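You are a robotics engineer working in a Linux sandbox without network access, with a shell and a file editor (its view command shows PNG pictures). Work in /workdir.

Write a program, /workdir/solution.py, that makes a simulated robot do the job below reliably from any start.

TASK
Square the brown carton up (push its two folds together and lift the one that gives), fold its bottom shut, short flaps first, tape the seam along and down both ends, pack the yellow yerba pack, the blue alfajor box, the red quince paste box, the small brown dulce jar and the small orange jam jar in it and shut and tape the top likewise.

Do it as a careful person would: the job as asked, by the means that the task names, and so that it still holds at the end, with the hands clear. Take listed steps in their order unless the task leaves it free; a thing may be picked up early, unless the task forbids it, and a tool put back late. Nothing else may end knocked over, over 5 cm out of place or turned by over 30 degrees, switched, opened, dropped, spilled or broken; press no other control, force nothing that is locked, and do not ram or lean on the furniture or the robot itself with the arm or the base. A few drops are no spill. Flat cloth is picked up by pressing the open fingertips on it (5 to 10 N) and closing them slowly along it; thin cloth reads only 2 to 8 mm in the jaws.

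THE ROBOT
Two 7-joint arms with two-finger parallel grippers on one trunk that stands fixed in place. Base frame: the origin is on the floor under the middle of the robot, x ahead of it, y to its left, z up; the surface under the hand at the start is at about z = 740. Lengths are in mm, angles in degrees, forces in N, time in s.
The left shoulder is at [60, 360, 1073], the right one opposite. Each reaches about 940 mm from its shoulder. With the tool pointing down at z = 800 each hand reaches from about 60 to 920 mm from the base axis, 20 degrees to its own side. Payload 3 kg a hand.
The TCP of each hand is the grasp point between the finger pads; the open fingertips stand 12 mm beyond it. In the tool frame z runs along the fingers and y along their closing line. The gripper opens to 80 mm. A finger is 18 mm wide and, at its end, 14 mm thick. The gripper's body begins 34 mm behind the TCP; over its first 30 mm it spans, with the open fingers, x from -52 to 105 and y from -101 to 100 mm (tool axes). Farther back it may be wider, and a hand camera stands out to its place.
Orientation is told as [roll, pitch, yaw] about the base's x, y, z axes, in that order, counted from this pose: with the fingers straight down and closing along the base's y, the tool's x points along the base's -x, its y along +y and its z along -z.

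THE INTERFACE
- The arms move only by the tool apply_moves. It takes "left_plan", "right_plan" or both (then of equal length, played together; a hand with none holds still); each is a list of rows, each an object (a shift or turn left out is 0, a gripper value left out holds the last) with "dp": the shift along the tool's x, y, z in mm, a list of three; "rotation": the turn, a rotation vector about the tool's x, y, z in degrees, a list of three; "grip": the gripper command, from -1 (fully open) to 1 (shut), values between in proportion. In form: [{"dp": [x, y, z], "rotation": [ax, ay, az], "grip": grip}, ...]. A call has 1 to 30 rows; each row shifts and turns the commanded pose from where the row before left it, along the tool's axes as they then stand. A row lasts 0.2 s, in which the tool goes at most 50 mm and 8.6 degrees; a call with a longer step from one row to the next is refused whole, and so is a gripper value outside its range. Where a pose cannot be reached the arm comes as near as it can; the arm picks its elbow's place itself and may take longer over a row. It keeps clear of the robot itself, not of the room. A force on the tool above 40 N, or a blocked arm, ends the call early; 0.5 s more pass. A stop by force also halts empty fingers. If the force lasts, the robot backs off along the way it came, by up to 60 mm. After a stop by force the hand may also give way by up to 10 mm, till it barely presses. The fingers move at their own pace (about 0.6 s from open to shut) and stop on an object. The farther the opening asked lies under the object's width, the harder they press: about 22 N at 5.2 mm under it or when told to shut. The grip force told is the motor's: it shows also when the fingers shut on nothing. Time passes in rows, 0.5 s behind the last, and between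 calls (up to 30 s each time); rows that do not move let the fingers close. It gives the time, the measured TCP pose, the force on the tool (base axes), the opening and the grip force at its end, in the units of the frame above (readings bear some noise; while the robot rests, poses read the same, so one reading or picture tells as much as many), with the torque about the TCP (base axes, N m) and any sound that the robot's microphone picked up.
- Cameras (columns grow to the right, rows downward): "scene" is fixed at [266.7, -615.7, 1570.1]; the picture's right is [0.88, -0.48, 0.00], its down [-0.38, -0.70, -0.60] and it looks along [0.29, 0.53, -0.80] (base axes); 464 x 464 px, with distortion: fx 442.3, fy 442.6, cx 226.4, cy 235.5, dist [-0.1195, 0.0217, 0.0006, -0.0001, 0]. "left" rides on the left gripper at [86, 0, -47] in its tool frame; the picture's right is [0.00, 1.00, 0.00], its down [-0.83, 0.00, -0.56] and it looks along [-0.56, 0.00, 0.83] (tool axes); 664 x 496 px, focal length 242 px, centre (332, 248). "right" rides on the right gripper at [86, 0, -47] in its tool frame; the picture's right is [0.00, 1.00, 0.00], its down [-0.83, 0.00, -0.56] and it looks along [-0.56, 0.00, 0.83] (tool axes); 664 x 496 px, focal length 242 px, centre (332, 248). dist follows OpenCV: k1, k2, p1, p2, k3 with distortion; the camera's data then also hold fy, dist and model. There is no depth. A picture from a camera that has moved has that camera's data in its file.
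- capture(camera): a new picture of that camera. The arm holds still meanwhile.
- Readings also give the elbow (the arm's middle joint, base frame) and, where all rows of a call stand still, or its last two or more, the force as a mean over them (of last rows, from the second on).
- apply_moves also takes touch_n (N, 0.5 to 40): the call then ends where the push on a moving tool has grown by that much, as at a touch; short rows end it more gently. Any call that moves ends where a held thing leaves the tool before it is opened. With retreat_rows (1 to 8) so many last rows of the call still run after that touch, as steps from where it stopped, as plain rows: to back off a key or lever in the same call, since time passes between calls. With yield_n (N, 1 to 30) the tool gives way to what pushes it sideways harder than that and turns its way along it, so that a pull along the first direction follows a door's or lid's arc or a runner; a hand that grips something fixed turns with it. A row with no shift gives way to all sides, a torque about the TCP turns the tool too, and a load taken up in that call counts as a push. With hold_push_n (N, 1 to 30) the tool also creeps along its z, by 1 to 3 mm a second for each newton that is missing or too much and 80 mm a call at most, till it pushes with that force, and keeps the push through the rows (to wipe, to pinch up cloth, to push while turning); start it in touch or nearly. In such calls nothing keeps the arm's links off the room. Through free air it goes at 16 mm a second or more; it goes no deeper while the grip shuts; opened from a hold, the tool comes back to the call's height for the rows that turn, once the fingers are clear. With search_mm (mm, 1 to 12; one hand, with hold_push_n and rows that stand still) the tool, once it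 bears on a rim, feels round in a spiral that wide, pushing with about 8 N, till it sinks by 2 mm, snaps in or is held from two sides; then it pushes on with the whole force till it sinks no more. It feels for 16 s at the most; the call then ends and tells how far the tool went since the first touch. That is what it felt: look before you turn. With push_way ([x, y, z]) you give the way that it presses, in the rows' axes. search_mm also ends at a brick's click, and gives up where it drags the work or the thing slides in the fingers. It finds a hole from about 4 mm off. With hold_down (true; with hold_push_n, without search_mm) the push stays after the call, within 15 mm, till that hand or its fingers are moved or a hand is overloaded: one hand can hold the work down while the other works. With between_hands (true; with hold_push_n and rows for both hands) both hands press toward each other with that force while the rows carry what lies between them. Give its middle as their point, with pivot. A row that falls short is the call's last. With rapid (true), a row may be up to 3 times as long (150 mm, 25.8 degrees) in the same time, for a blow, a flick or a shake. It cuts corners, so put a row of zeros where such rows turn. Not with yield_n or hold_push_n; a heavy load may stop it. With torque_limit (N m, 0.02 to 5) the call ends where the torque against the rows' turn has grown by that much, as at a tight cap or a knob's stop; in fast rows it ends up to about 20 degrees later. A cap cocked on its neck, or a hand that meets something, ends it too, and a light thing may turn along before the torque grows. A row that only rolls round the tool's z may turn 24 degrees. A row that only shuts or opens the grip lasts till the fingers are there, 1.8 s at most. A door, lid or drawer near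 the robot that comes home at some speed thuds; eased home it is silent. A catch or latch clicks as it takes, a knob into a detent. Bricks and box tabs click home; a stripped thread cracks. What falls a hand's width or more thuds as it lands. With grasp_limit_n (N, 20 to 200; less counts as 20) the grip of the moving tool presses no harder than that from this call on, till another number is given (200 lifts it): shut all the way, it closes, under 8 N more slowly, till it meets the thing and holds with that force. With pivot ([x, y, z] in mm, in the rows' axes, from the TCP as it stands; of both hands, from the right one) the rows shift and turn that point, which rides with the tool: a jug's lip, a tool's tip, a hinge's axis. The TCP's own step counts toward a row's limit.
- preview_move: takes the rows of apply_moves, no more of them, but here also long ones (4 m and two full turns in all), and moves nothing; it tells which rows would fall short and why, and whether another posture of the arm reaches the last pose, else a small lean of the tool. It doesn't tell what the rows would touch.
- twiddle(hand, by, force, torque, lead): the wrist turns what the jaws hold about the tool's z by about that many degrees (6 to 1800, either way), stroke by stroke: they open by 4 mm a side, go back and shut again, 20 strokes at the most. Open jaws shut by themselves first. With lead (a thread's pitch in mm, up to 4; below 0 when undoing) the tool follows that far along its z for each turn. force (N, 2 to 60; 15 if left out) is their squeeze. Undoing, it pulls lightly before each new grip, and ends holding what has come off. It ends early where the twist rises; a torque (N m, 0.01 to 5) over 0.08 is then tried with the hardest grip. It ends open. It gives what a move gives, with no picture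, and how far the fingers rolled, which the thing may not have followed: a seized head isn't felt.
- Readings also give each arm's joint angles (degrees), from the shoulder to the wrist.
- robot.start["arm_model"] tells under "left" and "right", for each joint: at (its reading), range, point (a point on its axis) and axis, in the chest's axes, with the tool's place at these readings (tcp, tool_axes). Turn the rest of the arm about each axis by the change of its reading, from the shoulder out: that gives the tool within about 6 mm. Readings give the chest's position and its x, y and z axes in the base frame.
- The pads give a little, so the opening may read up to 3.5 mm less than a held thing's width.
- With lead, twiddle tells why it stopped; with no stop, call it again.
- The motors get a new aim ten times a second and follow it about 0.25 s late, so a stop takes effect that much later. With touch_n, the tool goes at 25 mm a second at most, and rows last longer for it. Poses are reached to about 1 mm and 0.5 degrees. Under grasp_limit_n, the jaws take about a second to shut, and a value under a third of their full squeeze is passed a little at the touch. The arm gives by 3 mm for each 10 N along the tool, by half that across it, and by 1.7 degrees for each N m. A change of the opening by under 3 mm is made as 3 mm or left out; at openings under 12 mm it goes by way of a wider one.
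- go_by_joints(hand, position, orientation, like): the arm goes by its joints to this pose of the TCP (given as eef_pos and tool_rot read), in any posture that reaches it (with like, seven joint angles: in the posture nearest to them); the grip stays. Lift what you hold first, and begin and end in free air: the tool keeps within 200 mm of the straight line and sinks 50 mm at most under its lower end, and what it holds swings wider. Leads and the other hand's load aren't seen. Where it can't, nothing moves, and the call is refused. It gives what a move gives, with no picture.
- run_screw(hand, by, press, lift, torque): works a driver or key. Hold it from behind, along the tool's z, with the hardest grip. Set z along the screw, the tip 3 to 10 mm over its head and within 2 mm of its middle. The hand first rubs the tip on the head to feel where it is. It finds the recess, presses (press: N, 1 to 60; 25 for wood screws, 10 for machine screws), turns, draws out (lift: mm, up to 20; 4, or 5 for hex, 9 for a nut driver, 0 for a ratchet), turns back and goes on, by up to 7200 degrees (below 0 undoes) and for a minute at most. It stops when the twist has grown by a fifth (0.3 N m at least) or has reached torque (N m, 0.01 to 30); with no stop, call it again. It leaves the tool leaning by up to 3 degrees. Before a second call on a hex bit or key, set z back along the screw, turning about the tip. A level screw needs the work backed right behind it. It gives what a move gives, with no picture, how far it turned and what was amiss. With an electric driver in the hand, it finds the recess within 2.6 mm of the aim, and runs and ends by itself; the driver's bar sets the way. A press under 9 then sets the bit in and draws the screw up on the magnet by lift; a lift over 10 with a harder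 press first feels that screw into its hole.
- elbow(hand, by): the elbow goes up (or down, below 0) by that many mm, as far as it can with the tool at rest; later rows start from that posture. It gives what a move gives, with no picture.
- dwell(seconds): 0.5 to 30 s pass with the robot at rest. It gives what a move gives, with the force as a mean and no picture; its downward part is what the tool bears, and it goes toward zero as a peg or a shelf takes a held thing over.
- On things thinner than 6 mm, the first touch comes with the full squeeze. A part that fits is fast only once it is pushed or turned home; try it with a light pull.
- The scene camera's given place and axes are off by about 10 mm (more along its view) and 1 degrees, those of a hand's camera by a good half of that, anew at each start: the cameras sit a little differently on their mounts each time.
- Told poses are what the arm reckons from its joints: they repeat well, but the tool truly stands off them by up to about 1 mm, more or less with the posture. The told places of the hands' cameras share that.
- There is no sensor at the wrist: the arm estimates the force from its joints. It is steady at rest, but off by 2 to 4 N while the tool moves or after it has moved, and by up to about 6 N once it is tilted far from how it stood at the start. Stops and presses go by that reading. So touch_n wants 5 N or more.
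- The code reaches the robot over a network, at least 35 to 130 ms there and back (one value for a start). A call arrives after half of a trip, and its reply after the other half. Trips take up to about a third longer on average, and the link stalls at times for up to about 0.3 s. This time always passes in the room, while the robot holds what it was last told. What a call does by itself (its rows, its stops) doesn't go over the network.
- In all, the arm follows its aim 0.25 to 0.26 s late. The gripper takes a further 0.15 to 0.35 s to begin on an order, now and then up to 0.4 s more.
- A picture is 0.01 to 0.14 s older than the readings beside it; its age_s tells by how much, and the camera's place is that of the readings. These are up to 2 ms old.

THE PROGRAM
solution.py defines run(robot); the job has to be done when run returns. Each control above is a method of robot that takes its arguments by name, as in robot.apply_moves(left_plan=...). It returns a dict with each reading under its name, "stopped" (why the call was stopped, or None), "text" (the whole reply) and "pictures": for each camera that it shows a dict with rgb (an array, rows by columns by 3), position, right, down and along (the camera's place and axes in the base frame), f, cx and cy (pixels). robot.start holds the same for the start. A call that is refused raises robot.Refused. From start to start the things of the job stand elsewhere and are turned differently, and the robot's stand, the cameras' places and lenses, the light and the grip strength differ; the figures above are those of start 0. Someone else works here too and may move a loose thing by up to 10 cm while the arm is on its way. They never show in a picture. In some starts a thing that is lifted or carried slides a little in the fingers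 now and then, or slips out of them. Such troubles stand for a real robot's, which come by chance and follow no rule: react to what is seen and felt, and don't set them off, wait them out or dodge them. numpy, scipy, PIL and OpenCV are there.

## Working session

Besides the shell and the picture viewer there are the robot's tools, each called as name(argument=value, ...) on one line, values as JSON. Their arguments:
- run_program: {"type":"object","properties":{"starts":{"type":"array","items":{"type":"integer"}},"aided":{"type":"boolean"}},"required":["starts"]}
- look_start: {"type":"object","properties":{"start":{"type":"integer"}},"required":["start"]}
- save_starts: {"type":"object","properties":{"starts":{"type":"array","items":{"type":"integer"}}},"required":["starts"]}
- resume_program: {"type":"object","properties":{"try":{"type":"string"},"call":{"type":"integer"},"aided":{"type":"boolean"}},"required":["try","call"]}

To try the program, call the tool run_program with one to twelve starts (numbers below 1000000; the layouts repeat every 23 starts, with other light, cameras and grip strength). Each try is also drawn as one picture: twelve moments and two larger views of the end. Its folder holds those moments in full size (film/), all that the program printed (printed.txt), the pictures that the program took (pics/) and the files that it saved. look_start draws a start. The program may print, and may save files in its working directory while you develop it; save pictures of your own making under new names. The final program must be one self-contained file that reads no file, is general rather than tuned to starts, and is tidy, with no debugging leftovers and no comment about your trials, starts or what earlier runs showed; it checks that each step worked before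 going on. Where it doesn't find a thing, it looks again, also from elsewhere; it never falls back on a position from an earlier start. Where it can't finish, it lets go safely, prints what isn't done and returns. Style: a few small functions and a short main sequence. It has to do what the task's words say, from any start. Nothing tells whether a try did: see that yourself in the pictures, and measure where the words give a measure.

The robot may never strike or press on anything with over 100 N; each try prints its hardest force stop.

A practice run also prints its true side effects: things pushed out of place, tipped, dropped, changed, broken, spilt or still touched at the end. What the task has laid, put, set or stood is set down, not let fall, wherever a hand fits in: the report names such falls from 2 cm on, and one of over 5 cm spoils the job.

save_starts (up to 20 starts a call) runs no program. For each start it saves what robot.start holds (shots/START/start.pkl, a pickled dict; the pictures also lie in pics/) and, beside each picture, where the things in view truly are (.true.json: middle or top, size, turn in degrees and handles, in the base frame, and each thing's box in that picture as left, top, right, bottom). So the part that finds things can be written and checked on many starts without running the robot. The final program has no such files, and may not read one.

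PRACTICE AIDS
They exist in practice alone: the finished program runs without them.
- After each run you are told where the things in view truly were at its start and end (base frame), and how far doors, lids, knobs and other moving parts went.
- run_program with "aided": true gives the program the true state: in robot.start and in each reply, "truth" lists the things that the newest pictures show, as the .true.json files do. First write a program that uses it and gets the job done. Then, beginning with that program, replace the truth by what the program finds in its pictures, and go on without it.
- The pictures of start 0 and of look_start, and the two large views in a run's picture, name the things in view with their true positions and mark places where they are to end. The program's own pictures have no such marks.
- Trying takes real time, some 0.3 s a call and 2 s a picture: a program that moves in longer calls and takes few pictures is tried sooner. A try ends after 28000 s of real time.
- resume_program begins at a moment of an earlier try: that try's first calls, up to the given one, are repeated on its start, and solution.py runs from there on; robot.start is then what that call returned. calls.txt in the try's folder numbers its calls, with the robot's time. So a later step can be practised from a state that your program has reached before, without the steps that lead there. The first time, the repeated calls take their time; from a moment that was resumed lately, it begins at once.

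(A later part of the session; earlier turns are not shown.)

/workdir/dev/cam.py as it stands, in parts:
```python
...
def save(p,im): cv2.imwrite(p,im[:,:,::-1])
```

```bash
cd /workdir/runs/102_start2005; awk '$2>700 && $2<860' calls.txt | tr '\n' ';'; echo; ls pics | grep png | tr '\n' ' '
```

```text
430 700.5 s apply_moves;431 702.0 s apply_moves;432 703.4 s apply_moves;433 704.8 s apply_moves;434 706.0 s apply_moves;435 708.4 s apply_moves;436 709.6 s apply_moves;437 709.6 s capture;438 709.7 s capture;439 711.6 s apply_moves;440 713.8 s go_by_joints;441 715.5 s go_by_joints;442 716.3 s apply_moves;443 716.3 s capture;444 719.9 s apply_moves;445 721.5 s dwell;446 722.7 s apply_moves;447 723.8 s apply_moves;448 724.6 s apply_moves;449 725.6 s apply_moves;450 729.0 s apply_moves;451 729.8 s apply_moves;452 730.5 s apply_moves;453 732.0 s go_by_joints;454 733.4 s go_by_joints;455 734.8 s go_by_joints;456 735.7 s go_by_joints;457 736.5 s apply_moves;458 736.6 s capture;459 736.6 s capture;460 738.4 s apply_moves;461 739.8 s go_by_joints;462 741.3 s go_by_joints;463 742.7 s go_by_joints;464 743.5 s apply_moves;465 743.6 s capture;466 744.5 s apply_moves;467 746.3 s go_by_joints;468 747.8 s apply_moves;469 747.9 s capture;470 751.8 s apply_moves;471 753.3 s apply_moves;472 755.4 s apply_moves;473 759.5 s apply_moves;474 769.4 s apply_moves;475 771.4 s apply_moves;476 772.4 s apply_moves;477 773.9 s apply_moves;478 775.5 s apply_moves;479 778.1 s apply_moves;480 780.3 s apply_moves;481 781.9 s apply_moves;482 783.2 s apply_moves;483 784.4 s apply_moves;484 785.5 s apply_moves;485 787.1 s apply_moves;486 788.5 s apply_moves;487 789.7 s apply_moves;488 790.9 s apply_moves;489 793.3 s apply_moves;490 794.6 s apply_moves;491 794.7 s capture;492 794.8 s capture;493 796.7 s apply_moves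;494 798.8 s go_by_joints;495 800.5 s go_by_joints;496 801.3 s apply_moves;497 801.4 s capture;498 805.2 s apply_moves;499 807.0 s apply_moves;500 809.0 s apply_moves;501 814.0 s apply_moves;502 824.2 s apply_moves;503 826.5 s apply_moves;504 827.5 s apply_moves;505 829.1 s apply_moves;506 830.2 s apply_moves;507 832.2 s apply_moves;508 833.8 s apply_moves;509 834.6 s apply_moves;510 835.4 s apply_moves;511 836.1 s apply_moves;512 838.5 s apply_moves;513 839.9 s apply_moves;514 840.0 s capture;515 840.1 s capture;516 842.3 s apply_moves;517 843.8 s go_by_joints;518 845.3 s go_by_joints;519 846.7 s go_by_joints;520 848.1 s go_by_joints;521 849.7 s go_by_joints;522 851.2 s go_by_joints;523 852.7 s go_by_joints;524 853.5 s apply_moves;525 853.6 s capture;526 857.5 s apply_moves;527 859.2 s apply_moves;
000_left.png 000_right.png 000_scene.png 008_left.png 009_right.png 020_left.png 021_right.png 030_left.png 032_right.png 043_left.png 044_right.png 052_left.png 053_right.png 059_left.png 060_right.png 071_left.png 072_right.png 080_left.png 081_right.png 094_left.png 095_right.png 102_left.png 103_right.png 116_left.png 117_right.png 124_left.png 125_right.png 138_left.png 139_right.png 147_left.png 148_right.png 169_left.png 170_right.png 181_left.png 182_right.png 208_left.png 209_right.png 218_left.png 219_right.png 236_left.png 237_right.png 243_left.png 244_right.png 255_left.png 256_right.png 263_left.png 264_right.png 274_left.png 275_right.png 280_right.png 299_left.png 300_right.png 339_left.png 340_right.png 350_left.png 351_right.png 364_left.png 365_right.png 375_left.png 376_right.png 385_left.png 386_right.png 416_left.png 417_right.png 426_left.png 427_right.png 441_left.png 442_right.png 449_left.png 450_right.png 459_left.png 460_right.png 466_left.png 484_left.png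 485_right.png 490_left.png 506_left.png 507_right.png 513_left.png 517_left.png 540_left.png 541_right.png 547_left.png 564_left.png 565_right.png 576_left.png 595_left.png 605_left.png 629_left.png 649_left.png 650_right.png 661_left.png 680_left.png 681_right.png 688_left.png 689_right.png 698_left.png 699_right.png 724_left.png 725_right.png 730_right.png 745_left.png 746_right.png 784_left.png 785_right.png 
```

```bash
cd /workdir/dev/src; cat f_steps.py
```

```text
# ---------------------------------------------------------------- the steps

def scatter(xs, ys, yaws):
    """Places (x, y, yaw) to choose from, within these ranges."""
    return np.random.default_rng(0).uniform(*np.array([xs, ys, yaws]).T, (1200, 3))


def easiest(scene, choices, thing):
    """Of several ways to work on a thing, the first that leaves the arms and the hands ample room, or else most."""
    def room(strokes):
        hands = np.vstack([swept(poses, HAND_BALLS) for poses in joined(strokes).values()])
        return min(best_courses(strokes, blocks)[0], least_gap(hands, blocks), 14)
    blocks = scene.blocks(thing)
    return max(choices, key=room)


def squaring_site(scene):
    """Where the flat carton can be opened and taken up; the place where it lies is preferred."""
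    here = np.array([*scene.carton.pose[:2, 3], heading(scene.carton.pose)])
    places = np.vstack([here, scatter((max(scene.edge + 70, 420), 700), (-330, -50), (-30, 30))])
    costs = 0.03 * norm((places - here) * [1, 1, 3]) + 8 * (np.arange(len(places)) > 0)
    costs += 0.1 * np.maximum(510 - places[:, 0], 0)
    tube = shift(0, -slid(90))
    room = np.vstack([swept([shift(0, -slid(a))], skin(tube_parts(a)[:1])) for a in (2, 135)])
    tasks = [squaring_strokes(0), standing_up_strokes(tube, 80, tube @ rz(90))[:4]]
    return scene.choose_site(places, costs, tasks, room, skin(tube_parts(2)[:1]))


def make_room(scene):
    """Drags the flat carton to where it can be squared."""
    for _ in range(3):
        site = squaring_site(scene)
        if apart(site, scene.carton.pose) < 8:
            return
        strokes = drag_strokes(scene.carton.pose, site)
        scene.reach(strokes, 80)
        scene.rig.follow(strokes[:2])
        scene.rig.move(strokes[2][1], strokes[2][0], hold_push_n=11)
        scene.rig.follow(strokes[3:])
        scene.expect(site)


def square(scene):
    rig, carton = scene.rig, scene.carton
    scene.expect()
    if carton.shape[0] < 10:
        make_room(scene)
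    if carton.shape[0] < 68:
        start = carton.shape[0] * (carton.shape[0] > 10)
        strokes = at(carton.pose, squaring_strokes(start))
        scene.reach(strokes, 80)
        rig.grip(['left'], 50)
        rig.follow(strokes[:4])
        rig.move(strokes[4][1], strokes[4][0], touch_n=8)
        rig.follow(strokes[5:])
        scene.expect(carton.pose @ shift(0, slid(start) - slid(90)), shape=(80,))
    require(68 <= carton.shape[0] < 110, 'the carton has not stayed square')


def carry(scene, strokes, opening):
    """Makes turning strokes, once the hands feel the carton between them."""
    rig = scene.rig
    scene.reach(strokes, opening)
    rig.follow(strokes[:2])
    free = rig.force['left'] - rig.force['right']
    rig.follow(strokes[2:3])
    require(norm(rig.force['left'] - rig.force['right'] - free) > 6, 'the hands do not hold the carton')
    rig.follow(strokes[3:])


def stand_up(scene):
    carton = scene.carton
    places = scatter((max(scene.edge + 100, 450), 650), (-260, -80), (70, 100))
    costs = 0.03 * norm((places - [530, -170, 85]) * [1, 1, 3]) + 0.3 * np.maximum(scene.edge + 135 - places[:, 0], 0)
    tasks = [standing_up_strokes(rz(-90), 90, np.eye(4))[4:], bottom_ends_strokes()]
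    site = scene.choose_site(places, costs, tasks, np.array([[0, 0, z, 150] for z in (30, 130)]))
    carry(scene, standing_up_strokes(carton.pose, carton.shape[0], site), 70)
    scene.expect(site, standing(BOTTOM_UP), (0, 0, 0, 0))


def edge_contrast(views, pose, yaw):
    """The step in brightness where the free edge of a short bottom flap lies once it is folded in."""
    flaps = [pose @ rz(yaw) @ shift(0, 122, BOTTOM_UP - 3) @ rx(angle) for angle in range(70, 111, 2)]
    points = np.array([apply(flap, box(range(-40, 41, 10), [0], (75, 87))) for flap in flaps])
    light = np.log([pick(view.smooth, view.project(points)).sum(-1) + 0.03 for view in views])
    return np.median(light[..., ::2] - light[..., 1::2], -1).min(0).max()


def fold_bottom_ends(scene):
    carton = scene.carton
    strokes = at(carton.pose, bottom_ends_strokes())
    scene.reach(strokes, 80)
    scene.rig.follow(strokes)
    views = scene.expect(shape=(0, 0, 86, 86))
    contrast = min(edge_contrast(views, carton.pose, yaw) for yaw in (-90, 90))
    require(contrast > 0.25, 'a short bottom flap has not stayed down')
    carton.shape = *carton.shape[:2], 86, 86


def working_site(scene, height):
    """Where the upper flaps can be worked; the seam points at the right shoulder, which keeps the arms apart."""
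    def bearing(places): return np.degrees(np.arctan2(places[:, 1] - SHOULDER[1], places[:, 0] - SHOULDER[0]))
    carton = scene.carton
    places = scatter((max(scene.edge + 102, 390), max(scene.edge + 140, 590)), (-300, -40), (-12, 22))
    places[:, 2] += bearing(places)
    places[0] = *carton.pose[:2, 3], heading(carton.pose)
    costs = 0.02 * norm(places[:, :2] - [520, -160]) + 0.15 * np.maximum(scene.edge + 145 - places[:, 0], 0)
    costs += 0.03 * np.maximum(places[:, 2] - bearing(places) - 5, 0) ** 2 + 4 * (np.arange(len(places)) > 0)
    tasks = [taping_strokes(height)]
    if height == BOTTOM_UP:
        tasks, flaps = tasks + [bottom_sides_strokes()], (0, 0, 0, 0)
    else:
        sides, flaps = top_sides_strokes(), (-70, -70, 0, 0)
        tasks += [spreading_strokes(), top_ends_strokes() + sides[2:5:2], sides[:2],
                  *(packing_strokes(name, PACKING[name][1][0]) for name in GOODS)]
        boxes = [thing for thing in scene.others() if thing.name in list(GOODS)[:3]]
        grasps = [block(thing.pose, (-35, 35), (-108, 108), (0, 300)) for thing in boxes]
        walls = skin([box((-126, 126), (-128, 128), [100])])
        costs -= [min(least_gap(swept([place(x, y, TABLE, yaw)], walls), grasps), 0) / 2 for x, y, yaw in places]
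    guns = swept([pose @ inv(GUN_GRASP) for pose in joined(tasks[0])['right']], GUN_BALLS)
    room = np.vstack([guns, skin(standing(UPRIGHT)(*flaps))])
    return scene.choose_site(places, costs, tasks, room, skin(carton.model(*carton.shape)[:1]))


def slide(scene, height):
    """Brings the standing carton to its working site."""
    rig, carton = scene.rig, scene.carton
    site = working_site(scene, height)
    if apart(site, carton.pose) < 8:
        return
    strokes = easiest(scene, [sliding_strokes(carton.pose, site, height, hand, side, camera)
                              for hand in HANDS for side in (1, -1) for camera in (0, 180)], carton)
    scene.reach(strokes, 45)
    rig.follow(strokes[:1])
    rig.grip(joined(strokes), 0, 20)
    rig.follow(strokes[1:2])
    rig.grip(joined(strokes), 30)
    rig.follow(strokes[2:])
    scene.expect(site)
    require(apart(carton.pose, site) < 30, 'the carton has not followed the hand')


def fold_bottom_sides(scene):
    strokes = at(scene.carton.pose, bottom_sides_strokes())
    scene.reach(strokes, 50)
    scene.rig.follow(strokes)
    scene.expect(shape=(53, 53, 88, 88))
    require(min(scene.carton.shape[:2]) > 35, 'a long bottom flap has not stayed folded')


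def hover(scene, thing, hand, choose, opening, then=()):
    """Brings a hand over a thing, and makes sure that it is still there. Returns the chosen poses and details."""
    thing.on_table = True
    for _ in range(5):
        (poses, *details), seen = choose(), thing.pose
        errand = [(40, {hand: poses})], opening, *scene.others(scene.things['leaflet'])
        scene.approach(*errand, then=then)
        scene.find(thing, [scene.look(hand)], [hand])
        if apart(thing.pose, seen) < 15:
            if apart(scene.rig.pose[hand], poses[0]) > 10:
                scene.approach(*errand, then=then)
            return [thing.pose @ inv(seen) @ pose for pose in poses], *details
    raise Trouble(f'the {thing.name} is not where it was seen')


def pick_up(scene, thing, hand, poses, width, body, limit):
    """Follows the poses, and shuts the fingers on the thing at the last but one."""
    rig, (grasp, lift) = scene.rig, inv(thing.pose) @ poses[-2:]
    rig.feel({hand: poses[:-1]}, 8)
    rig.grip([hand], 0, limit)
    require(-6 < rig.opening[hand] - width < 13, f'the fingers have missed the {thing.name}')
    scene.held[hand], rig.load[hand] = (thing, [grasp, lift], rig.opening[hand]), [swept([inv(grasp)], body)]
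    thing.home, thing.on_table = thing.pose if thing.home is None else thing.home, False
    rig.move({hand: [raised(poses[-2], 10), poses[-1]]}, 20)


def release(scene, hand):
    rig = scene.rig
    rig.grip([hand], rig.opening[hand] + (10 if hand == 'left' else 35))
    scene.held.pop(hand)[0].left_at, rig.load[hand] = rig.pose[hand], ()


def put_back(scene, hand):
    """Sets the held thing down at its home."""
    rig, (thing, poses, width) = scene.rig, scene.held[hand]
    *way, grasp = thing.home @ poses[::-1]
    rig.travel([(20, {hand: [*way, grasp]})], scene.blocks())
    rig.move({hand: way[1:]}, 8)
    rig.feel({hand: [raised(grasp, 22)]}, 8)
    rig.move({hand: [raised(grasp, -8)]}, 4, touch_n=6)
    rig.grip([hand], rig.opening[hand] + 10)
    rig.grip([hand], 0, 20)                     # straightens what has twisted in the fingers
    require(rig.opening[hand] > width - 6, f'the {thing.name} is not back in its place')
    release(scene, hand)
    thing.pose, thing.home, thing.on_table = thing.home, None, True
    rig.move({hand: [raised(grasp, 55), way[-1]]}, 25)


def turn_back(scene, gun, home):
    """Turns the overturned gun back on its plate, at its home or a little nearer."""
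    sites = [home @ shift(-nearer) for nearer in range(120, -41, -40)]
    strokes = easiest(scene, [righting_strokes(gun.pose, site, camera, swing)
                              for site in sites for camera in (0, 180) for swing in (1, -1)], gun)
    lifting, laying = inv(gun.pose) @ strokes[0][1]['right'], inv(home) @ strokes[2][1]['right'][::-1]
    poses, = hover(scene, gun, 'right', lambda: [list(gun.pose @ lifting)], 55, strokes[1:])
    pick_up(scene, gun, 'right', poses, 21, np.array([(-130, 10, z, 45) for z in (-50, -130, -210)]), 20)
    gun.home, scene.held['right'] = home, (gun, laying, scene.rig.opening['right'])
    scene.rig.follow(strokes[1:2])
    put_back(scene, 'right')


def recover_gun(scene):
    """Looks where and how the gun has landed after leaving the fingers, and sets it right side up."""
    def quality(gun):
        scene.things['tape gun'] = gun
        gun.pose, _, agreement = scene.spot(gun, views, True)
        return agreement

    for _ in range(3):
        views, overturned = scene.look_round(), tape_gun(overturned=True)
        on_roll, on_plate = quality(overturned), quality(scene.gun)
        require(max(on_roll, on_plate) > 0.3, 'the tape gun is not to be found')
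        if on_plate > on_roll:
            return
        scene.things['tape gun'] = overturned
        turn_back(scene, overturned, scene.gun.home)
    raise Trouble('the tape gun does not stay on its plate')


def fetch_gun(scene, height):
    def choose():
        grasp = gun.pose @ GUN_GRASP
        return [[gun.pose @ shift(-45, -17, 160) @ DOWN, raised(grasp, 60), grasp, shift(40, -25, 115) @ grasp]]

    gun, then = scene.gun, at(scene.carton.pose, taping_strokes(height))
    if gun.home is not None:
        recover_gun(scene)
    pick_up(scene, gun, 'right', *hover(scene, gun, 'right', choose, 55, then), 21, GUN_BALLS, 200)


def tape_shares(views, pose, height):
    """How much of the seam, and of the way down the near and the far end, is redder than the card on both sides."""
    def redder(view, line):
        rgb = pick(view.smooth, view.project(apply(pose, line[:, None] + box([0], (-44, 0, 44), [0])))) + 0.01
        red = np.log(rgb[..., 0] / rgb[..., 1])
        return red[:, 1] - red[:, ::2].max(1) > 0.05

    def share(line, normal):
        facing = [view for view in views if (apply(inv(pose), view.pose[:3, 3]) - line[0]) @ normal > 0]
        return np.mean(np.any([redder(view, line) for view in facing], 0))

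    ends = [share(box([124 * side], [0], range(height - 30, height - 3, 2)), (side, 0, 0)) for side in (-1, 1)]
    return [share(box(range(-114, 115, 3), [0], [height + 4]), (0, 0, 1)), *ends]


def lay_tape(scene, height):
    """One strip; the left hand keeps the flaps down and the carton in its place."""
    rig, carton = scene.rig, scene.carton
    strokes = at(carton.pose, taping_strokes(height))
    scene.reach(strokes, 80)
    rig.follow(strokes[1:3])
    press = max(30 - rig.reply['right_grip_force'], 0) / 2                      # a weak grip gives way more
    require(any('rip' in rig.follow(at(carton.pose, taping_strokes(height, press + more)[3:5])) for more in (0, 4, 8)),
            'the tape does not stick')
    rig.follow(strokes[5:6])
    rig.move(strokes[6][1], strokes[6][0], touch_n=7)
    longer = rig.pose['right'][2, 3] - strokes[6][1]['right'][0][2, 3] - 9.5     # the touch tells how the gun is held
    rig.follow(at(carton.pose, taping_strokes(height, press, longer))[7:])
    carton.shape = 90, 90, 90, 90


def is_taped(scene, height):
    """Whether tape holds the flaps shut, along the seam and down both ends. Glare can hide it in some views."""
    carton, views = scene.carton, scene.expect()
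    for turn in (0, -35, 25) if min(carton.shape[:2]) > 78 else ():
        views += scene.watch(carton, turn=turn) if turn else []
        seam, *ends = tape_shares(views, carton.pose, height)
        if seam > 0.93 and min(ends) > 0.7:
            return True
    return False


def tape(scene, height):
    """Tapes the upper flaps, unless an earlier attempt has done so, and puts the gun back."""
    if min(scene.carton.shape[:2]) <= 78 or not is_taped(scene, height):
        fetch_gun(scene, height)
        lay_tape(scene, height)
        put_back(scene, 'right')
        require(is_taped(scene, height), 'no tape holds the flaps along the seam and down both ends')
    elif scene.gun.home is not None:            # it has slipped out on its way back
        fetch_gun(scene, height)
        put_back(scene, 'right')


def shift_for_flip(scene):
    """Brings the taped carton to where both hands can turn it over."""
    carton = scene.carton
    places = scatter((max(scene.edge + 102, 420), max(scene.edge + 150, 600)), (-260, -100), (-10, 20))
    places[0] = *carton.pose[:2, 3], heading(carton.pose)
    costs = 0.02 * norm(places[:, :2] - places[0, :2]) + 0.15 * np.maximum(scene.edge + 145 - places[:, 0], 0)
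    walls, centre = skin(carton.model(*carton.shape)[:1]), shift(0, 0, BOTTOM_UP / 2)
    room = swept([raised(centre, 78) @ ry(turn) @ inv(centre) for turn in range(0, 181, 30)], walls)
    site = scene.choose_site(places, costs + 4 * (np.arange(len(places)) > 0), [flipping_strokes()], room, walls)
    if apart(site, carton.pose) > 8:
        strokes = easiest(scene, [shifting_strokes(carton.pose, site, diagonal, camera)
                                  for diagonal in (1, -1) for camera in (0, 180)], carton)
        scene.reach(strokes, 80)
        scene.rig.follow(strokes)
        scene.expect(site)
        require(apart(carton.pose, site) < 30, 'the carton has not followed the hands')


def flip(scene):
    carton = scene.carton
    carry(scene, at(carton.pose, flipping_strokes()), 50)
    views = scene.expect(None, standing(UPRIGHT), (0, 0, 0, 0))
    if tape_shares(views, carton.pose, BOTTOM_UP)[0] > 0.7:
        carton.model, carton.shape = standing(BOTTOM_UP), (90, 90, 90, 90)
        raise Trouble('the carton is still bottom up')


def spread(scene):
    strokes = at(scene.carton.pose, spreading_strokes())
    scene.reach(strokes, 50)
    scene.rig.follow(strokes)
    scene.expect(shape=(-32, -32, 0, 0))
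    require(max(scene.carton.shape[:2]) < -20, 'a long top flap has not stayed out of the way')


def hand_round(width):
    """The balls of a hand that is opened round something of this width."""
    fingers = [(0, side * (width / 2 + 15), z, 10) for side in (-1, 1) for z in (3, -15)]
    return np.vstack([HAND_BALLS[HAND_BALLS[:, 2] < -20], fingers])


def choose_grasp(scene, thing):
    """The best way to take a good for packing: the hand's poses, the hold in the carton, and whether it is easy."""
    _, length, width, height = GOODS[thing.name]
    hand, found = hand_round(width), []
    for rank, hold in enumerate(PACKING[thing.name][1]):
        inside = best_courses(at(scene.carton.pose, packing_strokes(thing.name, hold)), [])[0]
        for yaw in range(0, 360, 180 if length > width else 20):
            for lean in range(-30, 31, 6):
                z = TRAY_FLOOR + height - GRIP_DEPTH - abs(lean) / 4
                grasp = thing.pose @ place(0, 0, z, yaw) @ rx(lean) @ ry(hold[1]) @ DOWN
                poses = [grasp @ shift(0, 0, -75), grasp, shift(-20, 10, 110) @ grasp]
                room = 10 + 2 * least_gap(swept(poses[:2], hand), scene.blocks(thing, scene.things['tray']))
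                easy = room > 6 and abs(lean) <= 12
                found.append((min(inside, room, 20), abs(lean) / 2 + 1.5 * rank, poses, hold, easy))
    best, chosen = -999, None
    for hope, cost, poses, hold, easy in sorted(found, key=lambda f: f[1] - f[0]):
        margin = margin_of('left', poses) if hope - cost > best else -999
        if min(hope, margin) - cost > best:
            best, chosen = min(hope, margin) - cost, (poses, hold, easy and margin > 6)
    return chosen


def take(scene, thing):
    """Picks a good up with the left hand. Returns the hold for the carton."""
    _, length, width, height = GOODS[thing.name]
    poses, hold, _ = hover(scene, thing, 'left', lambda: choose_grasp(scene, thing), width + 18)
    body = np.array([(side * (length - width) / 2, 0, TRAY_FLOOR + height / 2, 40) for side in (-1, 0, 1)])
    pick_up(scene, thing, 'left', poses, width - 2, body, 20)
    return hold


def move_aside(scene, jar, thing):
    """Sets a jar on a spot of the tray that is in reach and has room for it and the hand, far from the thing."""
    def merit(home):
        hand = swept(home @ poses, hand_round(GOODS[jar.name][2]))
        gap = least_gap(np.vstack([hand, [*home[:2, 3], TABLE + 40, 30]]), scene.blocks(tray, table=False))
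        return 10 * min(gap, 25) + norm(home[:3, 3] - thing.pose[:3, 3])

    take(scene, jar)
    tray, poses = scene.things['tray'], scene.held['left'][1]
    spots = [shift(*spot) for spot in apply(tray.pose, box(range(-55, 56, 10), range(-105, 106, 10), [0]))]
    reachable = (home for home in sorted(spots, key=merit, reverse=True) if margin_of('left', list(home @ poses)) > 0)
    jar.home = next(reachable, jar.home)
    put_back(scene, 'left')


def draw_in(scene, thing):
    """Draws a good towards the middle of the tray, as far as the way is free."""
    rig, tray, (_, length, width, _) = scene.rig, scene.things['tray'], GOODS[thing.name]
    poses, *_ = hover(scene, thing, 'left', lambda: choose_grasp(scene, thing), width + 26)
    body, way = skin([box((-length / 2, length / 2), (-width / 2 - 15, width / 2 + 15), [30])]), np.eye(4)
    for share in np.linspace(0.1, 1, 10):
        farther = shift(*share * (tray.middle() - thing.middle())[:2])
        if least_gap(swept([farther @ thing.pose], body), scene.blocks(thing, tray, table=False)) < 3:
            break
        way = farther
    rig.feel({'left': poses[:2]}, 8)
    rig.grip(['left'], 0, 20)
    rig.move({'left': [raised(poses[1], 5), raised(way @ poses[1], 5), way @ poses[1]]}, 10)
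    rig.grip(['left'], width + 26)
    rig.move({'left': [way @ poses[0]]}, 18)
    thing.pose = way @ thing.pose


def clear_the_way(scene, thing):
    """While a good is hard to take, the jars next to it are moved aside, and then it is drawn in."""
    jars = [jar for jar in scene.others(thing) if 'jar' in jar.name and norm(jar.middle() - thing.middle()) < 110]
    for jar in sorted(jars, key=lambda jar: -jar.middle()[1]):
        if not choose_grasp(scene, thing)[2]:
            move_aside(scene, jar, thing)
    if not choose_grasp(scene, thing)[2] and 40 < norm((thing.middle() - scene.things['tray'].middle())[:2]) < 160:
        draw_in(scene, thing)


def seen_inside(view, pose, name):
    """How well the best patch in the carton shows the top of this good."""
    colour, length, width, height = GOODS[name]
    xs, colour = (range(-100, 101, 5), colour) if length > width else (range(-5, 36, 5), 'shaded ' + colour)
    patches = box(xs, range(-60, 61, 5), [3.5 + height])[:, None] + drum(0, 0, min(width / 2 - 8, 14), [0])
    return pick(view.likeness(colour), view.project(apply(pose, patches))).mean(1).max()


def is_packed(scene, name):
    scene.rig.grip(['left'], 80)
    views = [scene.look(hand) for hand in HANDS]
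    scene.find(scene.carton, views)
    return seen_inside(views[0], scene.carton.pose, name) > 0.58


def shove(scene, name, hold):
    """Pushes a box on to its place in the carton, where the hand is too wide to set it down."""
    for strokes in shoving_strokes(name, hold):
        scene.rig.grip(['left'], 0)
        scene.rig.follow(at(scene.carton.pose, strokes))
        for share in (0.5, 1, 0.5):
            scene.rig.grip(['left'], share * PACKING[name][3])


def pack(scene, name):
    rig, carton, thing = scene.rig, scene.carton, scene.things[name]
    if not thing.on_table and norm((thing.left_at - carton.pose)[:2, 3]) < 130:     # in an earlier attempt
        scene.approach(at(carton.pose, [(30, {'left': [slot(0, 270, 0, 0, 18, -1)]})]), 80)
        if is_packed(scene, name):
            return
    clear_the_way(scene, thing)
    hold = take(scene, thing)
    strokes = at(carton.pose, packing_strokes(name, hold))
    flap = block(carton.pose @ shift(0, 82, UPRIGHT) @ rx(carton.shape[0]), (-118, 118), (-2, 2), (0, 81), -10)
    rig.travel(strokes, scene.blocks(), [flap, *scene.blocks(carton)])          # the wrist comes close to the left flap
    rig.feel(strokes[0][1], 10, 15)
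    rig.move(strokes[1][1], 3, touch_n=6)
    require(rig.opening['left'] > GOODS[name][2] - 10, f'the {name} has left the fingers')
    release(scene, 'left')
    rig.follow(strokes[2:3])
    if PACKING[name][2]:
        shove(scene, name, hold)
    rig.follow(strokes[3:])
    require(is_packed(scene, name), f'the {name} is not in the carton')


def fold_top(scene):
    rig, carton = scene.rig, scene.carton
    scene.expect()
    ends, sides = at(carton.pose, top_ends_strokes()), at(carton.pose, top_sides_strokes())
    scene.reach(ends + sides[2:5:2], 80)
    rig.follow(ends)
    scene.approach([(20, {'left': [rig.aim['left']]})] + sides, 50, carton, kept=['left'])
    rig.follow(sides[:4])
    rig.grip(['left'], 50)
    rig.follow(sides[4:])
    scene.expect(shape=(50, 50, 60, 60))
    require(min(carton.shape[:2]) > 25, 'a long top flap has not stayed folded')


STEPS = [('look round', Scene.survey), ('square the carton', square), ('stand it bottom up', stand_up),
         ('fold the short bottom flaps', fold_bottom_ends), ('slide it round', slide, BOTTOM_UP),
         ('fold the long bottom flaps', fold_bottom_sides), ('tape the bottom', tape, BOTTOM_UP),
         ('set it straight', shift_for_flip), ('turn it upright', flip),
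         ('slide it into reach', slide, UPRIGHT), ('open the top', spread),
         *((f'pack the {name}', pack, name) for name in GOODS), ('shut the top', fold_top),
         ('tape the top', tape, UPRIGHT)]


def let_go(scene):
    """Puts back what the hands still hold, and takes them up from the work."""
    rig = scene.rig
    rig.rest(1)
    for hand in HANDS:
        if hand in scene.held and rig.opening[hand] < scene.held[hand][2] - 6:
            release(scene, hand)
        if hand not in scene.held:
            rig.grip([hand], max(rig.opening[hand] + 10, 30))
            rig.move({hand: [rig.pose[hand] @ shift(0, 0, -20)]}, 10)
    for hand in HANDS:
        rig.nudge([hand], (0, 0, np.clip(TABLE + 300 - rig.pose[hand][2, 3], 0, 200)), step=15)
    for hand in list(scene.held):
        put_back(scene, hand)


def succeeds(scene, name, step, *details):
    """Tries a step up to seven times; after a failure the hands let go and the carton is looked at anew."""
    for attempt in range(7):
        try:
            if attempt:
                let_go(scene)
            if attempt and scene.carton.on_table:
                scene.expect()
            step(scene, *details)
            return True
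        except (Trouble, scene.rig.robot.Refused) as trouble:
            print(f'Trying to {name}: {trouble}.')
    return False


def run(robot):
    scene = Scene(Rig(robot))
    for k, step in enumerate(STEPS):
        if not succeeds(scene, *step):
            succeeds(scene, 'let go', let_go)
            print('Not done:', ', '.join(name for name, *_ in STEPS[k:]))
            return
    print('The carton is packed and taped.')
```

```bash
cd /workdir/dev/src; cat a_base.py
```

```text
"""Squares a flat carton, shuts and tapes its bottom, packs five goods in it, and shuts and tapes its top.

The things are found by fitting models of them to the hand cameras' pictures. Each step is a set of strokes in the
carton's frame; a model of the arms chooses the site and the postures for them, and the way there. STEPS, at the
end, lists the job. Every step checks its result, and is tried again if that is wanting.
"""
import re

import cv2
import numpy as np
from scipy.optimize import least_squares
from scipy.spatial.transform import Rotation

HANDS = ('left', 'right')


class Trouble(Exception):
    """A step did not work."""


def require(condition, complaint):
    if not condition:
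        raise Trouble(complaint)


# ---------------------------------------------------------------- poses (4 x 4, mm and degrees)

def shift(x=0.0, y=0.0, z=0.0):
    pose = np.eye(4)
    pose[:3, 3] = x, y, z
    return pose


def spin(vector):
    pose = np.eye(4)
    pose[:3, :3] = Rotation.from_rotvec(vector, degrees=True).as_matrix()
    return pose


def rx(a): return spin([a, 0, 0])
def ry(a): return spin([0, a, 0])
def rz(a): return spin([0, 0, a])
def sin(a): return np.sin(np.radians(a))
def cos(a): return np.cos(np.radians(a))
def inv(pose): return np.linalg.inv(pose)
def norm(v): return np.linalg.norm(v, axis=-1)
def unit(v): return v / norm(v)[..., None]
def dot(a, b): return (a * b).sum(-1)
def wrap(a, period=360): return (a + period / 2) % period - period / 2
def heading(pose): return np.degrees(np.arctan2(pose[1, 0], pose[0, 0]))
def rotvec(pose): return Rotation.from_matrix(pose[:3, :3]).as_rotvec(degrees=True)
def apply(pose, points): return np.asarray(points, float) @ pose[:3, :3].T + pose[:3, 3]
def place(x, y, z, yaw): return shift(x, y, z) @ rz(yaw)
def raised(pose, height): return shift(0, 0, height) @ pose
def apart(a, b): return norm(a[:3, 3] - b[:3, 3]) + 2 * norm(rotvec(inv(a) @ b))


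DOWN = ry(180)                      # fingers down, closing along y, camera towards -x
MIRROR = np.diag([1.0, -1.0, 1.0, 1.0])


def blend(a, b, f):
    pose = a @ spin(f * rotvec(inv(a) @ b))
    pose[:3, 3] = a[:3, 3] + f * (b[:3, 3] - a[:3, 3])
    return pose


def refine(plan, step, turn):
    """Splits the legs of a plan {hand: poses} evenly, for all its hands alike."""
    out = {hand: [poses[0]] for hand, poses in plan.items()}
    for k in range(1, len(next(iter(plan.values())))):
        legs = [inv(poses[k - 1]) @ poses[k] for poses in plan.values()]
        n = int(max(max(norm(leg[:3, 3]) / step, norm(rotvec(leg)) / turn) for leg in legs)) + 1
        for hand, poses in plan.items():
            out[hand] += [blend(poses[k - 1], poses[k], i / n) for i in range(1, n + 1)]
    return out


def pair(frames, poses):
    """The left hand takes these poses in these frames, the right one their mirror images."""
    frames = frames if isinstance(frames, list) else [frames] * len(poses)
    return {'left': [f @ p for f, p in zip(frames, poses)],
            'right': [f @ MIRROR @ p @ MIRROR for f, p in zip(frames, poses)]}


def part(plan, start, stop=None):
    return {hand: poses[start:stop] for hand, poses in plan.items()}


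def at(frame, strokes):
    """Puts strokes, which are pairs of a step length and a plan, into a frame."""
    return [(step, {hand: [frame @ pose for pose in poses] for hand, poses in plan.items()}) for step, plan in strokes]


def joined(strokes):
    """All poses of the strokes, as one plan."""
    plan = {hand: [pose for _, plan in strokes for pose in plan.get(hand, ())] for hand in HANDS}
    return {hand: poses for hand, poses in plan.items() if poses}


# ---------------------------------------------------------------- the arms

SHOULDER = np.array([60.0, -360.0, 1073.0])         # of the right arm; the left is its mirror image
LOW = np.array([-164, -99, -164, 6, -164, -33, -209.0])
HIGH = np.array([164, 99, 164, 174, 164, 179, 119.0])
AXES = [2, 1, 2, 1, 2, 1, 2]                        # of the joints, each in its own frame
OFFSETS = (0, 0), (0, 0), (0, 0), (82.5, 316), (-82.5, 384), (0, 0), (-88, 207)     # x and z from the joint before
# balls (x, y, z, radius) that cover the arm, each in the frame of a joint, and those of the hand in the tool's frame
ARM_LINKS = [0, 0, 2, 2, 3, 3, 4, 4, 4, 4, 4, 5, 5]
ARM_BALLS = np.array([(0, 80, 0, 75), (0, -80, 0, 75), (0, 0, 156, 62), (0, 0, 236, 62), (0, 50, 0, 62),
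                      (0, -50, 0, 62), (0, 0, -320, 58), (0, 0, -250, 58), (2, 62, -158, 38), (2, 64, -85, 46),
                      (2, 78, 0, 53), (0, -24, -19, 52), (-81, 0, -36, 48)], float)
HAND_BALLS = np.array([(0, 0, -193, 46), (0, 0, -132, 45), (86, 0, -70, 21), (50, 0, -88, 14), (-35, 0, -62, 18),
                       *((0, y, z, 24) for y in (-78, -39, 0, 39, 78) for z in (-57, -85)),
                       *((0, y, -8, 18) for y in (-40, 0, 40))], float)
ELBOW, FOREARM, HAND = 4, 8, len(ARM_BALLS)         # where these parts begin among all the balls


def other_hand(hand):
    return HANDS[hand == 'left']


def sided(hand, pose):
    """Mirrors a pose of the left hand into one of the right hand, and back."""
    return MIRROR @ pose @ MIRROR if hand == 'left' else pose


def joint_frames(q):
    """The frames of the right arm's joints for rows of joint angles; the last one is the tool's."""
    frames = [shift(*SHOULDER)]
    for axis, (x, z), c, s in zip(AXES, OFFSETS, cos(q.T), sin(q.T)):
        step, a, b = np.tile(shift(x, 0, z), (len(q), 1, 1)), (axis + 1) % 3, (axis + 2) % 3
        step[:, a, a], step[:, a, b], step[:, b, a], step[:, b, b] = c, -s, s, c
        frames.append(frames[-1] @ step)
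    return np.stack(frames[1:], 1)


def postures(hand, pose):
    """The joint angles that reach a pose, for many values of the last joint."""
    def angle(a, b, axis): return np.degrees(np.arctan2(dot(np.cross(a, b), axis), dot(a, b)))
    x, y, z, p = sided(hand, pose)[:3].T
    q7 = np.arange(LOW[6] + 1, HIGH[6], 3.0)
    offset = np.outer(cos(q7), x) - np.outer(sin(q7), y)
    a6 = np.cross(z, offset)
    reach = p - 207 * z + 88 * offset - SHOULDER
    r, upper, fore = norm(reach), np.hypot(316, 82.5), np.hypot(384, 82.5)
    bend1, bend2 = np.arctan2(82.5, 316), np.arctan2(82.5, 384)
    found = []
    with np.errstate(invalid='ignore'):
        q4 = 180 + np.degrees(bend1 + bend2 - np.arccos((upper ** 2 + fore ** 2 - r ** 2) / (2 * upper * fore)))
        along = unit(reach - a6 * dot(reach, a6)[:, None])
        c = np.cos(np.arccos((fore ** 2 + r ** 2 - upper ** 2) / (2 * fore * r)) + bend2) * r / dot(reach, along)
        for sign in (1, -1):
            a5 = along * c[:, None] + sign * np.cross(a6, along) * np.sqrt(1 - c * c)[:, None]
            a4 = unit(np.cross(reach, a5))
            a3 = a5 * cos(q4)[:, None] - np.cross(a4, a5) * sin(q4)[:, None]
            for front in (1, -1):
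                q1 = np.degrees(np.arctan2(front * a3[:, 1], front * a3[:, 0]))
                a2 = np.column_stack([-sin(q1), cos(q1), 0 * q1])
                found.append(np.column_stack([q1, front * np.degrees(np.arccos(a3[:, 2])), angle(a2, a4, a3), q4,
                                              angle(a4, a6, a5), angle(a5, z[None], a6), q7]))
        q = np.vstack(found)
        return q[((q > LOW) & (q < HIGH)).all(1) & (np.abs(q[:, 0]) < 115)]


def joint_courses(hand, q, poses):
    """How the arm follows poses from rows of joint angles: with the least motion, shying from the joints' ends."""
    course = []
    for pose in poses:
        goal = sided(hand, pose)
        for shyness in (0.5, 0):
            frames = joint_frames(q)
            tool, axes = frames[:, -1], frames[:, range(7), :3, AXES].swapaxes(0, 1)
            rates = np.dstack([np.radians(np.cross(axes, tool[:, None, :3, 3] - frames[..., :3, 3])), axes])
            turn = np.degrees(np.cross(tool[:, :3, :3], goal[:3, :3], axis=-2).sum(-1)) / 2
            push = shyness * (np.clip(q, LOW + 16, HIGH - 16) - q)
            error = np.hstack([goal[:3, 3] - tool[:, :3, 3], turn]) - (push[..., None] * rates).sum(1)
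            weights = np.linalg.solve(rates.swapaxes(1, 2) @ rates + 1e-4 * np.eye(6), error[..., None])
            q = q + push + (rates @ weights)[..., 0]
        course.append(q)
    return np.stack(course, 1)


def balls(hand, q, load=()):
    """Balls that cover an arm, its hand and the load, for any array of postures: centres and radii."""
    local = np.vstack([ARM_BALLS, HAND_BALLS, *load])
    frames = joint_frames(q.reshape(-1, 7))[:, ARM_LINKS + [6] * (len(local) - HAND)]
    side = np.array([1, -1 if hand == 'left' else 1, 1])
    local[HAND:, :3] *= side
    centres = (frames[..., :3, :3] @ local[:, :3, None])[..., 0] + frames[..., :3, 3]
    return (centres * side).reshape(*q.shape[:-1], -1, 3), local[:, 3]


def ball_gaps(centres, radii, others, sizes):
    """The gaps between each of some balls and each of the others."""
    squares = dot(centres, centres)[..., None] + dot(others, others)[..., None, :]
    return np.sqrt(np.abs(squares - 2 * centres @ others.swapaxes(-1, -2))) - radii[:, None] - sizes


def shoulder_gap(centres, radii):
    """How near an arm comes to its own shoulder."""
    return ball_gaps(centres[..., FOREARM:, :], radii[FOREARM:], centres[..., :2, :], radii[:2]).min((-2, -1))


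def block(pose, xs, ys, zs, pad=0):
    """An obstacle: a box in the given frame, padded all round."""
    low, high = np.array([xs, ys, zs], float).T
    return inv(pose @ shift(*(low + high) / 2)), (high - low) / 2, pad


def clearance(points, radii, blocks):
    """The least gap between each row of balls and the obstacles."""
    columns = points.reshape(-1, 3).T.copy()
    gap = np.full(columns.shape[1], 1e3)
    for to_local, half, pad in blocks:
        d = np.abs(to_local[:3, :3] @ columns + to_local[:3, 3:]) - half[:, None]
        gap = np.minimum(gap, np.sqrt((np.maximum(d, 0) ** 2).sum(0)) + np.minimum(d.max(0), 0) - pad)
    return (gap.reshape(points.shape[:-1]) - radii).min(-1)


BODY = [block(np.eye(4), (-200, 140), (-450, 450), (0, 760)),
        *(block(np.eye(4), (60, 60), (y, y), (740, 1073), 115) for y in (-360, 360))]


def timeline(strokes):
    """The poses of the hands side by side; a hand that has no part in a stroke waits."""
    line = {hand: poses[:1] for hand, poses in joined(strokes).items()}
    for _, plan in strokes:
        for hand, poses in line.items():
            poses += plan.get(hand, poses[-1:] * len(next(iter(plan.values()))))
    return refine(line, 60, 12)


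def rate_courses(hand, courses, poses, blocks):
    """For each course of an arm: its margin to joint ends, jerks and obstacles, its awkwardness, and its balls."""
    centres, radii = balls(hand, courses)
    short = norm(centres[:, :, HAND] - [apply(pose, HAND_BALLS[0, :3]) for pose in poses])
    elbow = centres[:, :, ELBOW:ELBOW + 2, 2].mean(2)
    jerk = np.abs(np.diff(courses, axis=1, prepend=courses[:, :1])).max(2)
    margins = [np.minimum(courses - LOW, HIGH - courses).min(2), courses[..., 3] - 35, 36 - 0.8 * jerk,
               (elbow - 1000) / 4, 40 - 4 * short, 2 * shoulder_gap(centres, radii) - 14,
               clearance(centres[:, :, ELBOW:HAND], radii[ELBOW:HAND], blocks + BODY) - 8]
    cost = (1400 - elbow.mean(1)) / 60 + 0.01 * np.abs(courses[..., :3]).sum(2).mean(1)
    return np.min(margins, (0, 2)), cost, centres, radii


def best_courses(strokes, blocks, now=None, kept=()):
    """The arms' postures along strokes with the widest margin, also to each other: (margin, {hand: postures}).

    Only the first posture can be chosen, and not even that for the kept hands, which go on from where they are now.
    """
    courses, rated, chosen = {}, {}, {}
    for hand, poses in timeline(strokes).items():
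        starts = now[hand][None] if hand in kept else postures(hand, poses[0])
        if not len(starts):
            return -99, {}
        courses[hand] = joint_courses(hand, starts[::len(starts) // 60 + 1], poses)
        rated[hand] = rate_courses(hand, courses[hand], poses, blocks)
    margins = {}
    for hand in list(courses) * len(courses):
        (margin, cost, centres, radii), other = rated[hand], other_hand(hand)
        if other in chosen:
            gaps = ball_gaps(centres, radii, rated[other][2][chosen[other]], radii)
            gaps[..., HAND:, HAND:] = 99            # how near the hands come is the strokes' own affair
            margin = np.minimum(margin, gaps.min((1, 2, 3)) - 12)
        if now:
            cost = cost + 0.012 * np.abs(courses[hand][:, 0] - now[hand]).max(1)
        chosen[hand] = (np.minimum(margin, 17 + margin / 10) - cost).argmax()
        margins[hand] = margin[chosen[hand]]
    return min(margins.values()), {hand: courses[hand][k] for hand, k in chosen.items()}


def margin_of(hand, poses, blocks=()):
    """How easily one arm follows these poses; below zero it cannot."""
    return best_courses([(40, {hand: poses})], list(blocks))[0]


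def swept(poses, local):
    """The balls that ride with a frame, at all of its poses."""
    return np.vstack([np.column_stack([apply(pose, local[:, :3]), local[:, 3]]) for pose in poses])


def least_gap(spheres, blocks):
    return clearance(spheres[:, :3], spheres[:, 3], blocks)


OUTWARD = {'left': np.array([0, 40, 15]), 'right': np.array([0, -40, 15])}


class Rig:
    """The robot: readings, straight moves and planned travel."""

    def __init__(self, robot):
        self.robot = robot
        self.load = {hand: () for hand in HANDS}
        self.read(robot.start)
        self.aim = dict(self.pose)

    def read(self, reply):
        self.reply = reply
        self.pose = {hand: shift(*reply[hand + '_eef_pos']) @ rz(yaw) @ ry(pitch) @ rx(roll) @ DOWN
                     for hand in HANDS for roll, pitch, yaw in [reply[hand + '_tool_rot']]}
        self.q, self.force, self.opening = ({hand: np.array(reply[f'{hand}_{key}'], float) for hand in HANDS}
                                            for key in ('joint angles', 'wrist_force', 'opening'))
        return reply

    def move(self, plan, step=40, **options):
        """Follows {hand: poses} in straight legs. Returns what was heard; a touch (touch_n) ends it early."""
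        heard, hitches, turn = '', 0, np.clip(step / 4, 2, 7)
        while any(plan.values()):
            path = refine({hand: [self.aim[hand], *poses] for hand, poses in plan.items()}, step, turn)
            rows, plan = {}, part(path, 31)
            for hand, poses in part(path, 0, 31).items():
                legs = [inv(a) @ b for a, b in zip(poses, poses[1:])]
                rows[hand + '_plan'] = [{'dp': leg[:3, 3].tolist(), 'rotation': rotvec(leg).tolist()} for leg in legs]
                self.aim[hand] = poses[-1]
            reply = self.read(self.robot.apply_moves(**rows, **options))
            heard += ''.join(line for line in reply['text'].splitlines() if line.startswith('heard'))
            errors = [inv(self.aim[hand]) @ self.pose[hand] for hand in plan]
            if reply['stopped'] or any(norm(e[:3, 3]) > 18 or norm(rotvec(e)) > 8 for e in errors):
                self.aim = dict(self.pose)
                hitch = re.search(r'row (\d+).*blocked', reply['stopped'] or '')
                if hitch and hitches < 2:           # an arm that is slow in changing its posture also counts as blocked
                    plan, hitches = part(path, int(hitch[1])), hitches + 1
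                elif reply['stopped'] and 'touch_n' in options:
                    break
                else:
                    raise Trouble(reply['stopped'] or 'an arm fell short of its aim')
        return heard

    def feel(self, plan, step, force=10):
        """Moves gently, where nothing should be met."""
        self.move(plan, step, touch_n=force)
        require(not self.reply['stopped'], self.reply['stopped'])

    def follow(self, strokes):
        return ''.join(self.move(plan, step) for step, plan in strokes)

    def nudge(self, hands, offset, **options):
        """Shifts hands along the base's axes."""
        return self.move({hand: [shift(*offset) @ self.aim[hand]] for hand in hands}, **options)

    def grip(self, hands, opening, limit=200):
        rows = {hand + '_plan': [{'grip': float(np.clip(1 - opening / 40, -1, 1))}] for hand in hands}
        self.read(self.robot.apply_moves(**rows, grasp_limit_n=limit))

    def rest(self, seconds):
        self.read(self.robot.dwell(seconds=seconds))

    def gaps(self, hand, q, blocks=()):
        """The least gaps to the obstacles and to the other arm, for rows of joint angles."""
        other = other_hand(hand)
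        centres, radii = balls(hand, q, self.load[hand])
        between = ball_gaps(centres, radii, *balls(other, self.q[other], self.load[other]))
        around = clearance(centres[:, ELBOW:], radii[ELBOW:], [*blocks, *BODY])
        return np.minimum(around, shoulder_gap(centres, radii) + 15), between.min((1, 2))

    def route(self, hand, goal, blocks, distance):
        """Joint angles along a free way to the goal, if there is one: two trees grow towards each other."""
        start, rng = self.q[hand], np.random.default_rng(distance)
        ends = list(zip((start, goal), *self.gaps(hand, np.array([start, goal]), blocks)))

        def advance(a, b):
            way = np.linspace(a, b, int(np.abs(b - a).max() / 2.5) + 2)
            need = np.min([np.array(gaps)[:, None] - 3 + np.abs(way - end).max(1) / 2 for end, *gaps in ends], 0)
            free = (np.array(self.gaps(hand, way, blocks)) > np.minimum(need, [[35], [distance]])).all(0)
            return b if free.all() else way[max(free.argmin() - 2, 0)]

        trees = [[start]], [[goal]]
        for attempt in range(1500):
            target = start + (goal - start) * rng.random() + rng.normal(0, min(attempt, 10 + attempt / 20), 7)
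            target = np.clip(target, LOW + 8, HIGH - 8)
            for tree in trees[::-1] if attempt % 2 else trees:
                path = tree[norm(np.array([p[-1] for p in tree]) - target).argmin()]
                target = advance(path[-1], target)
                tree.append(path + [target])
            if norm(trees[0][-1][-1] - trees[1][-1][-1]) == 0:
                stops, way = trees[0][-1][1:] + trees[1][-1][-2::-1], [start]
                while stops:
                    k = max([0] + [k for k, stop in enumerate(stops) if advance(way[-1], stop) is stop])
                    way += list(np.linspace(way[-1], stops[k], int(np.abs(stops[k] - way[-1]).max() / 35) + 2)[1:])
                    stops = stops[k + 1:]
                return way[1:]
        return []

    def step_aside(self, hand, course, distance):
        """Takes a hand up and outwards till its arm is that far from these postures of the other arm."""
        for _ in range(5):
            if self.gaps(other_hand(hand), course)[1].min() < distance:
                self.nudge([hand], OUTWARD[hand])

    def go_near(self, hand, q, pose, blocks):
        """Goes by the joints to a pose in the given posture, or as near to it as the other arm allows."""
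        stops = joint_courses(hand, q[None], [shift(*k * OUTWARD[hand]) @ pose for k in range(7)])[0]
        for distance, nearest in ((45, 0), (70, 2), (95, 4)):
            self.step_aside(hand, self.q[other_hand(hand)][None], distance)
            goal = stops[max(np.argmax(self.gaps(hand, stops)[1] > distance), nearest)]
            way = self.route(hand, goal, blocks, distance)
            if way and all(self.hop(hand, stop) for stop in way):
                return
        raise Trouble(f'the {hand} arm finds no free way')

    def go_straight(self, hand, strokes, blocks, work):
        """Goes to where the strokes begin without a change of posture, if that suits them and the way is free."""
        ends = self.aim[hand], joined(strokes)[hand][0]
        for top in (0, *(max(end[2, 3] for end in ends) + extra for extra in (0, 70))):
            stops = [raised(end, max(top - end[2, 3], 0)) for end in ends] + [ends[1]]
            way = refine({hand: [ends[0], *stops]}, 30, 8)
            margin, courses = best_courses([(40, way)], blocks, self.q, [hand])
            course, gaps = courses[hand], self.gaps(hand, courses[hand], blocks)[0]
            margin = min(margin, best_courses(strokes, work, {**self.q, hand: course[-1]}, [hand])[0])
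            if margin > 2 and gaps.min() > min(gaps[0], gaps[-1], 25) - 5:
                self.step_aside(other_hand(hand), course, 45)
                if self.gaps(hand, course)[1].min() > 25:
                    self.move({hand: stops}, 30)
                    return True
        return False

    def travel(self, strokes, blocks, work=None, kept=(), then=()):
        """Goes round the blocks to where the strokes begin.

        The postures suit the strokes, the blocks at work and, if they can, the strokes that are to follow then.
        """
        work, plan = blocks if work is None else work, joined(strokes)
        there = [hand for hand in plan
                 if hand in kept or (self.load[hand] and self.go_straight(hand, strokes, blocks, work))]
        for kept, wanted, enough in ((there, then, 3), (there, (), -8), (kept, (), -8)):
            margin, courses = best_courses([*strokes, *wanted], work, self.q, kept)
            if margin > enough:
                break
        require(margin > -8, 'a place is out of reach')
        for hand, poses in timeline(strokes).items():
            if other_hand(hand) not in plan:
                self.step_aside(other_hand(hand), courses[hand][:len(poses)], 45)
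        first = {hand: poses[:1] for hand, poses in plan.items() if hand not in kept}
        for hand, (pose,) in first.items():
            self.go_near(hand, courses[hand][0], pose, blocks)
        self.move(first)

    def hop(self, hand, q):
        """Goes by the joints to a posture. Returns whether the robot agreed to."""
        pose = sided(hand, joint_frames(q[None])[0, -1])
        r = (pose @ DOWN)[:3, :3]
        yaw = np.degrees(np.arctan2(r[1, 0], r[0, 0]))
        r = rz(-yaw)[:3, :3] @ r
        angles = [np.degrees(np.arctan2(-r[1, 2], r[1, 1])), np.degrees(np.arctan2(-r[2, 0], r[0, 0])), yaw]
        try:
            reply = self.read(self.robot.go_by_joints(hand=hand, position=pose[:3, 3].tolist(),
                                                      orientation=[float(a) for a in angles], like=q.tolist()))
        except self.robot.Refused:
            return False
        self.aim[hand] = self.pose[hand] if reply['stopped'] else pose
        if reply['stopped']:
            raise Trouble(reply['stopped'])
        return True
```

```bash
cd /workdir/runs/102_start2005; python3 -c "
from PIL import Image
ims=[Image.open('pics/%s.png'%n) for n in ('441_left','466_left','484_left','490_left')]
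W=Image.new('RGB',(1328,992))
for k,i in enumerate(ims): W.paste(i,((k%2)*664,(k//2)*496))
W.save('/tmp/v.png')"; cat pics/466_left.json; cat pics/490_left.json
```

```text
{"position": [862.7, 69.7, 936.3], "right": [-0.4245, -0.9055, -0.0027], "down": [-0.8383, 0.3919, 0.3791], "along": [-0.3422, 0.1632, -0.9253], "f": 241.5, "cx": 332.0, "cy": 248.0, "age_s": 0.098}{"position": [832.6, -17.3, 924.2], "right": [-0.4229, -0.9062, -0.0032], "down": [-0.8141, 0.3784, 0.4406], "along": [-0.3981, 0.189, -0.8976], "f": 241.5, "cx": 332.0, "cy": 248.0, "age_s": 0.098}
```

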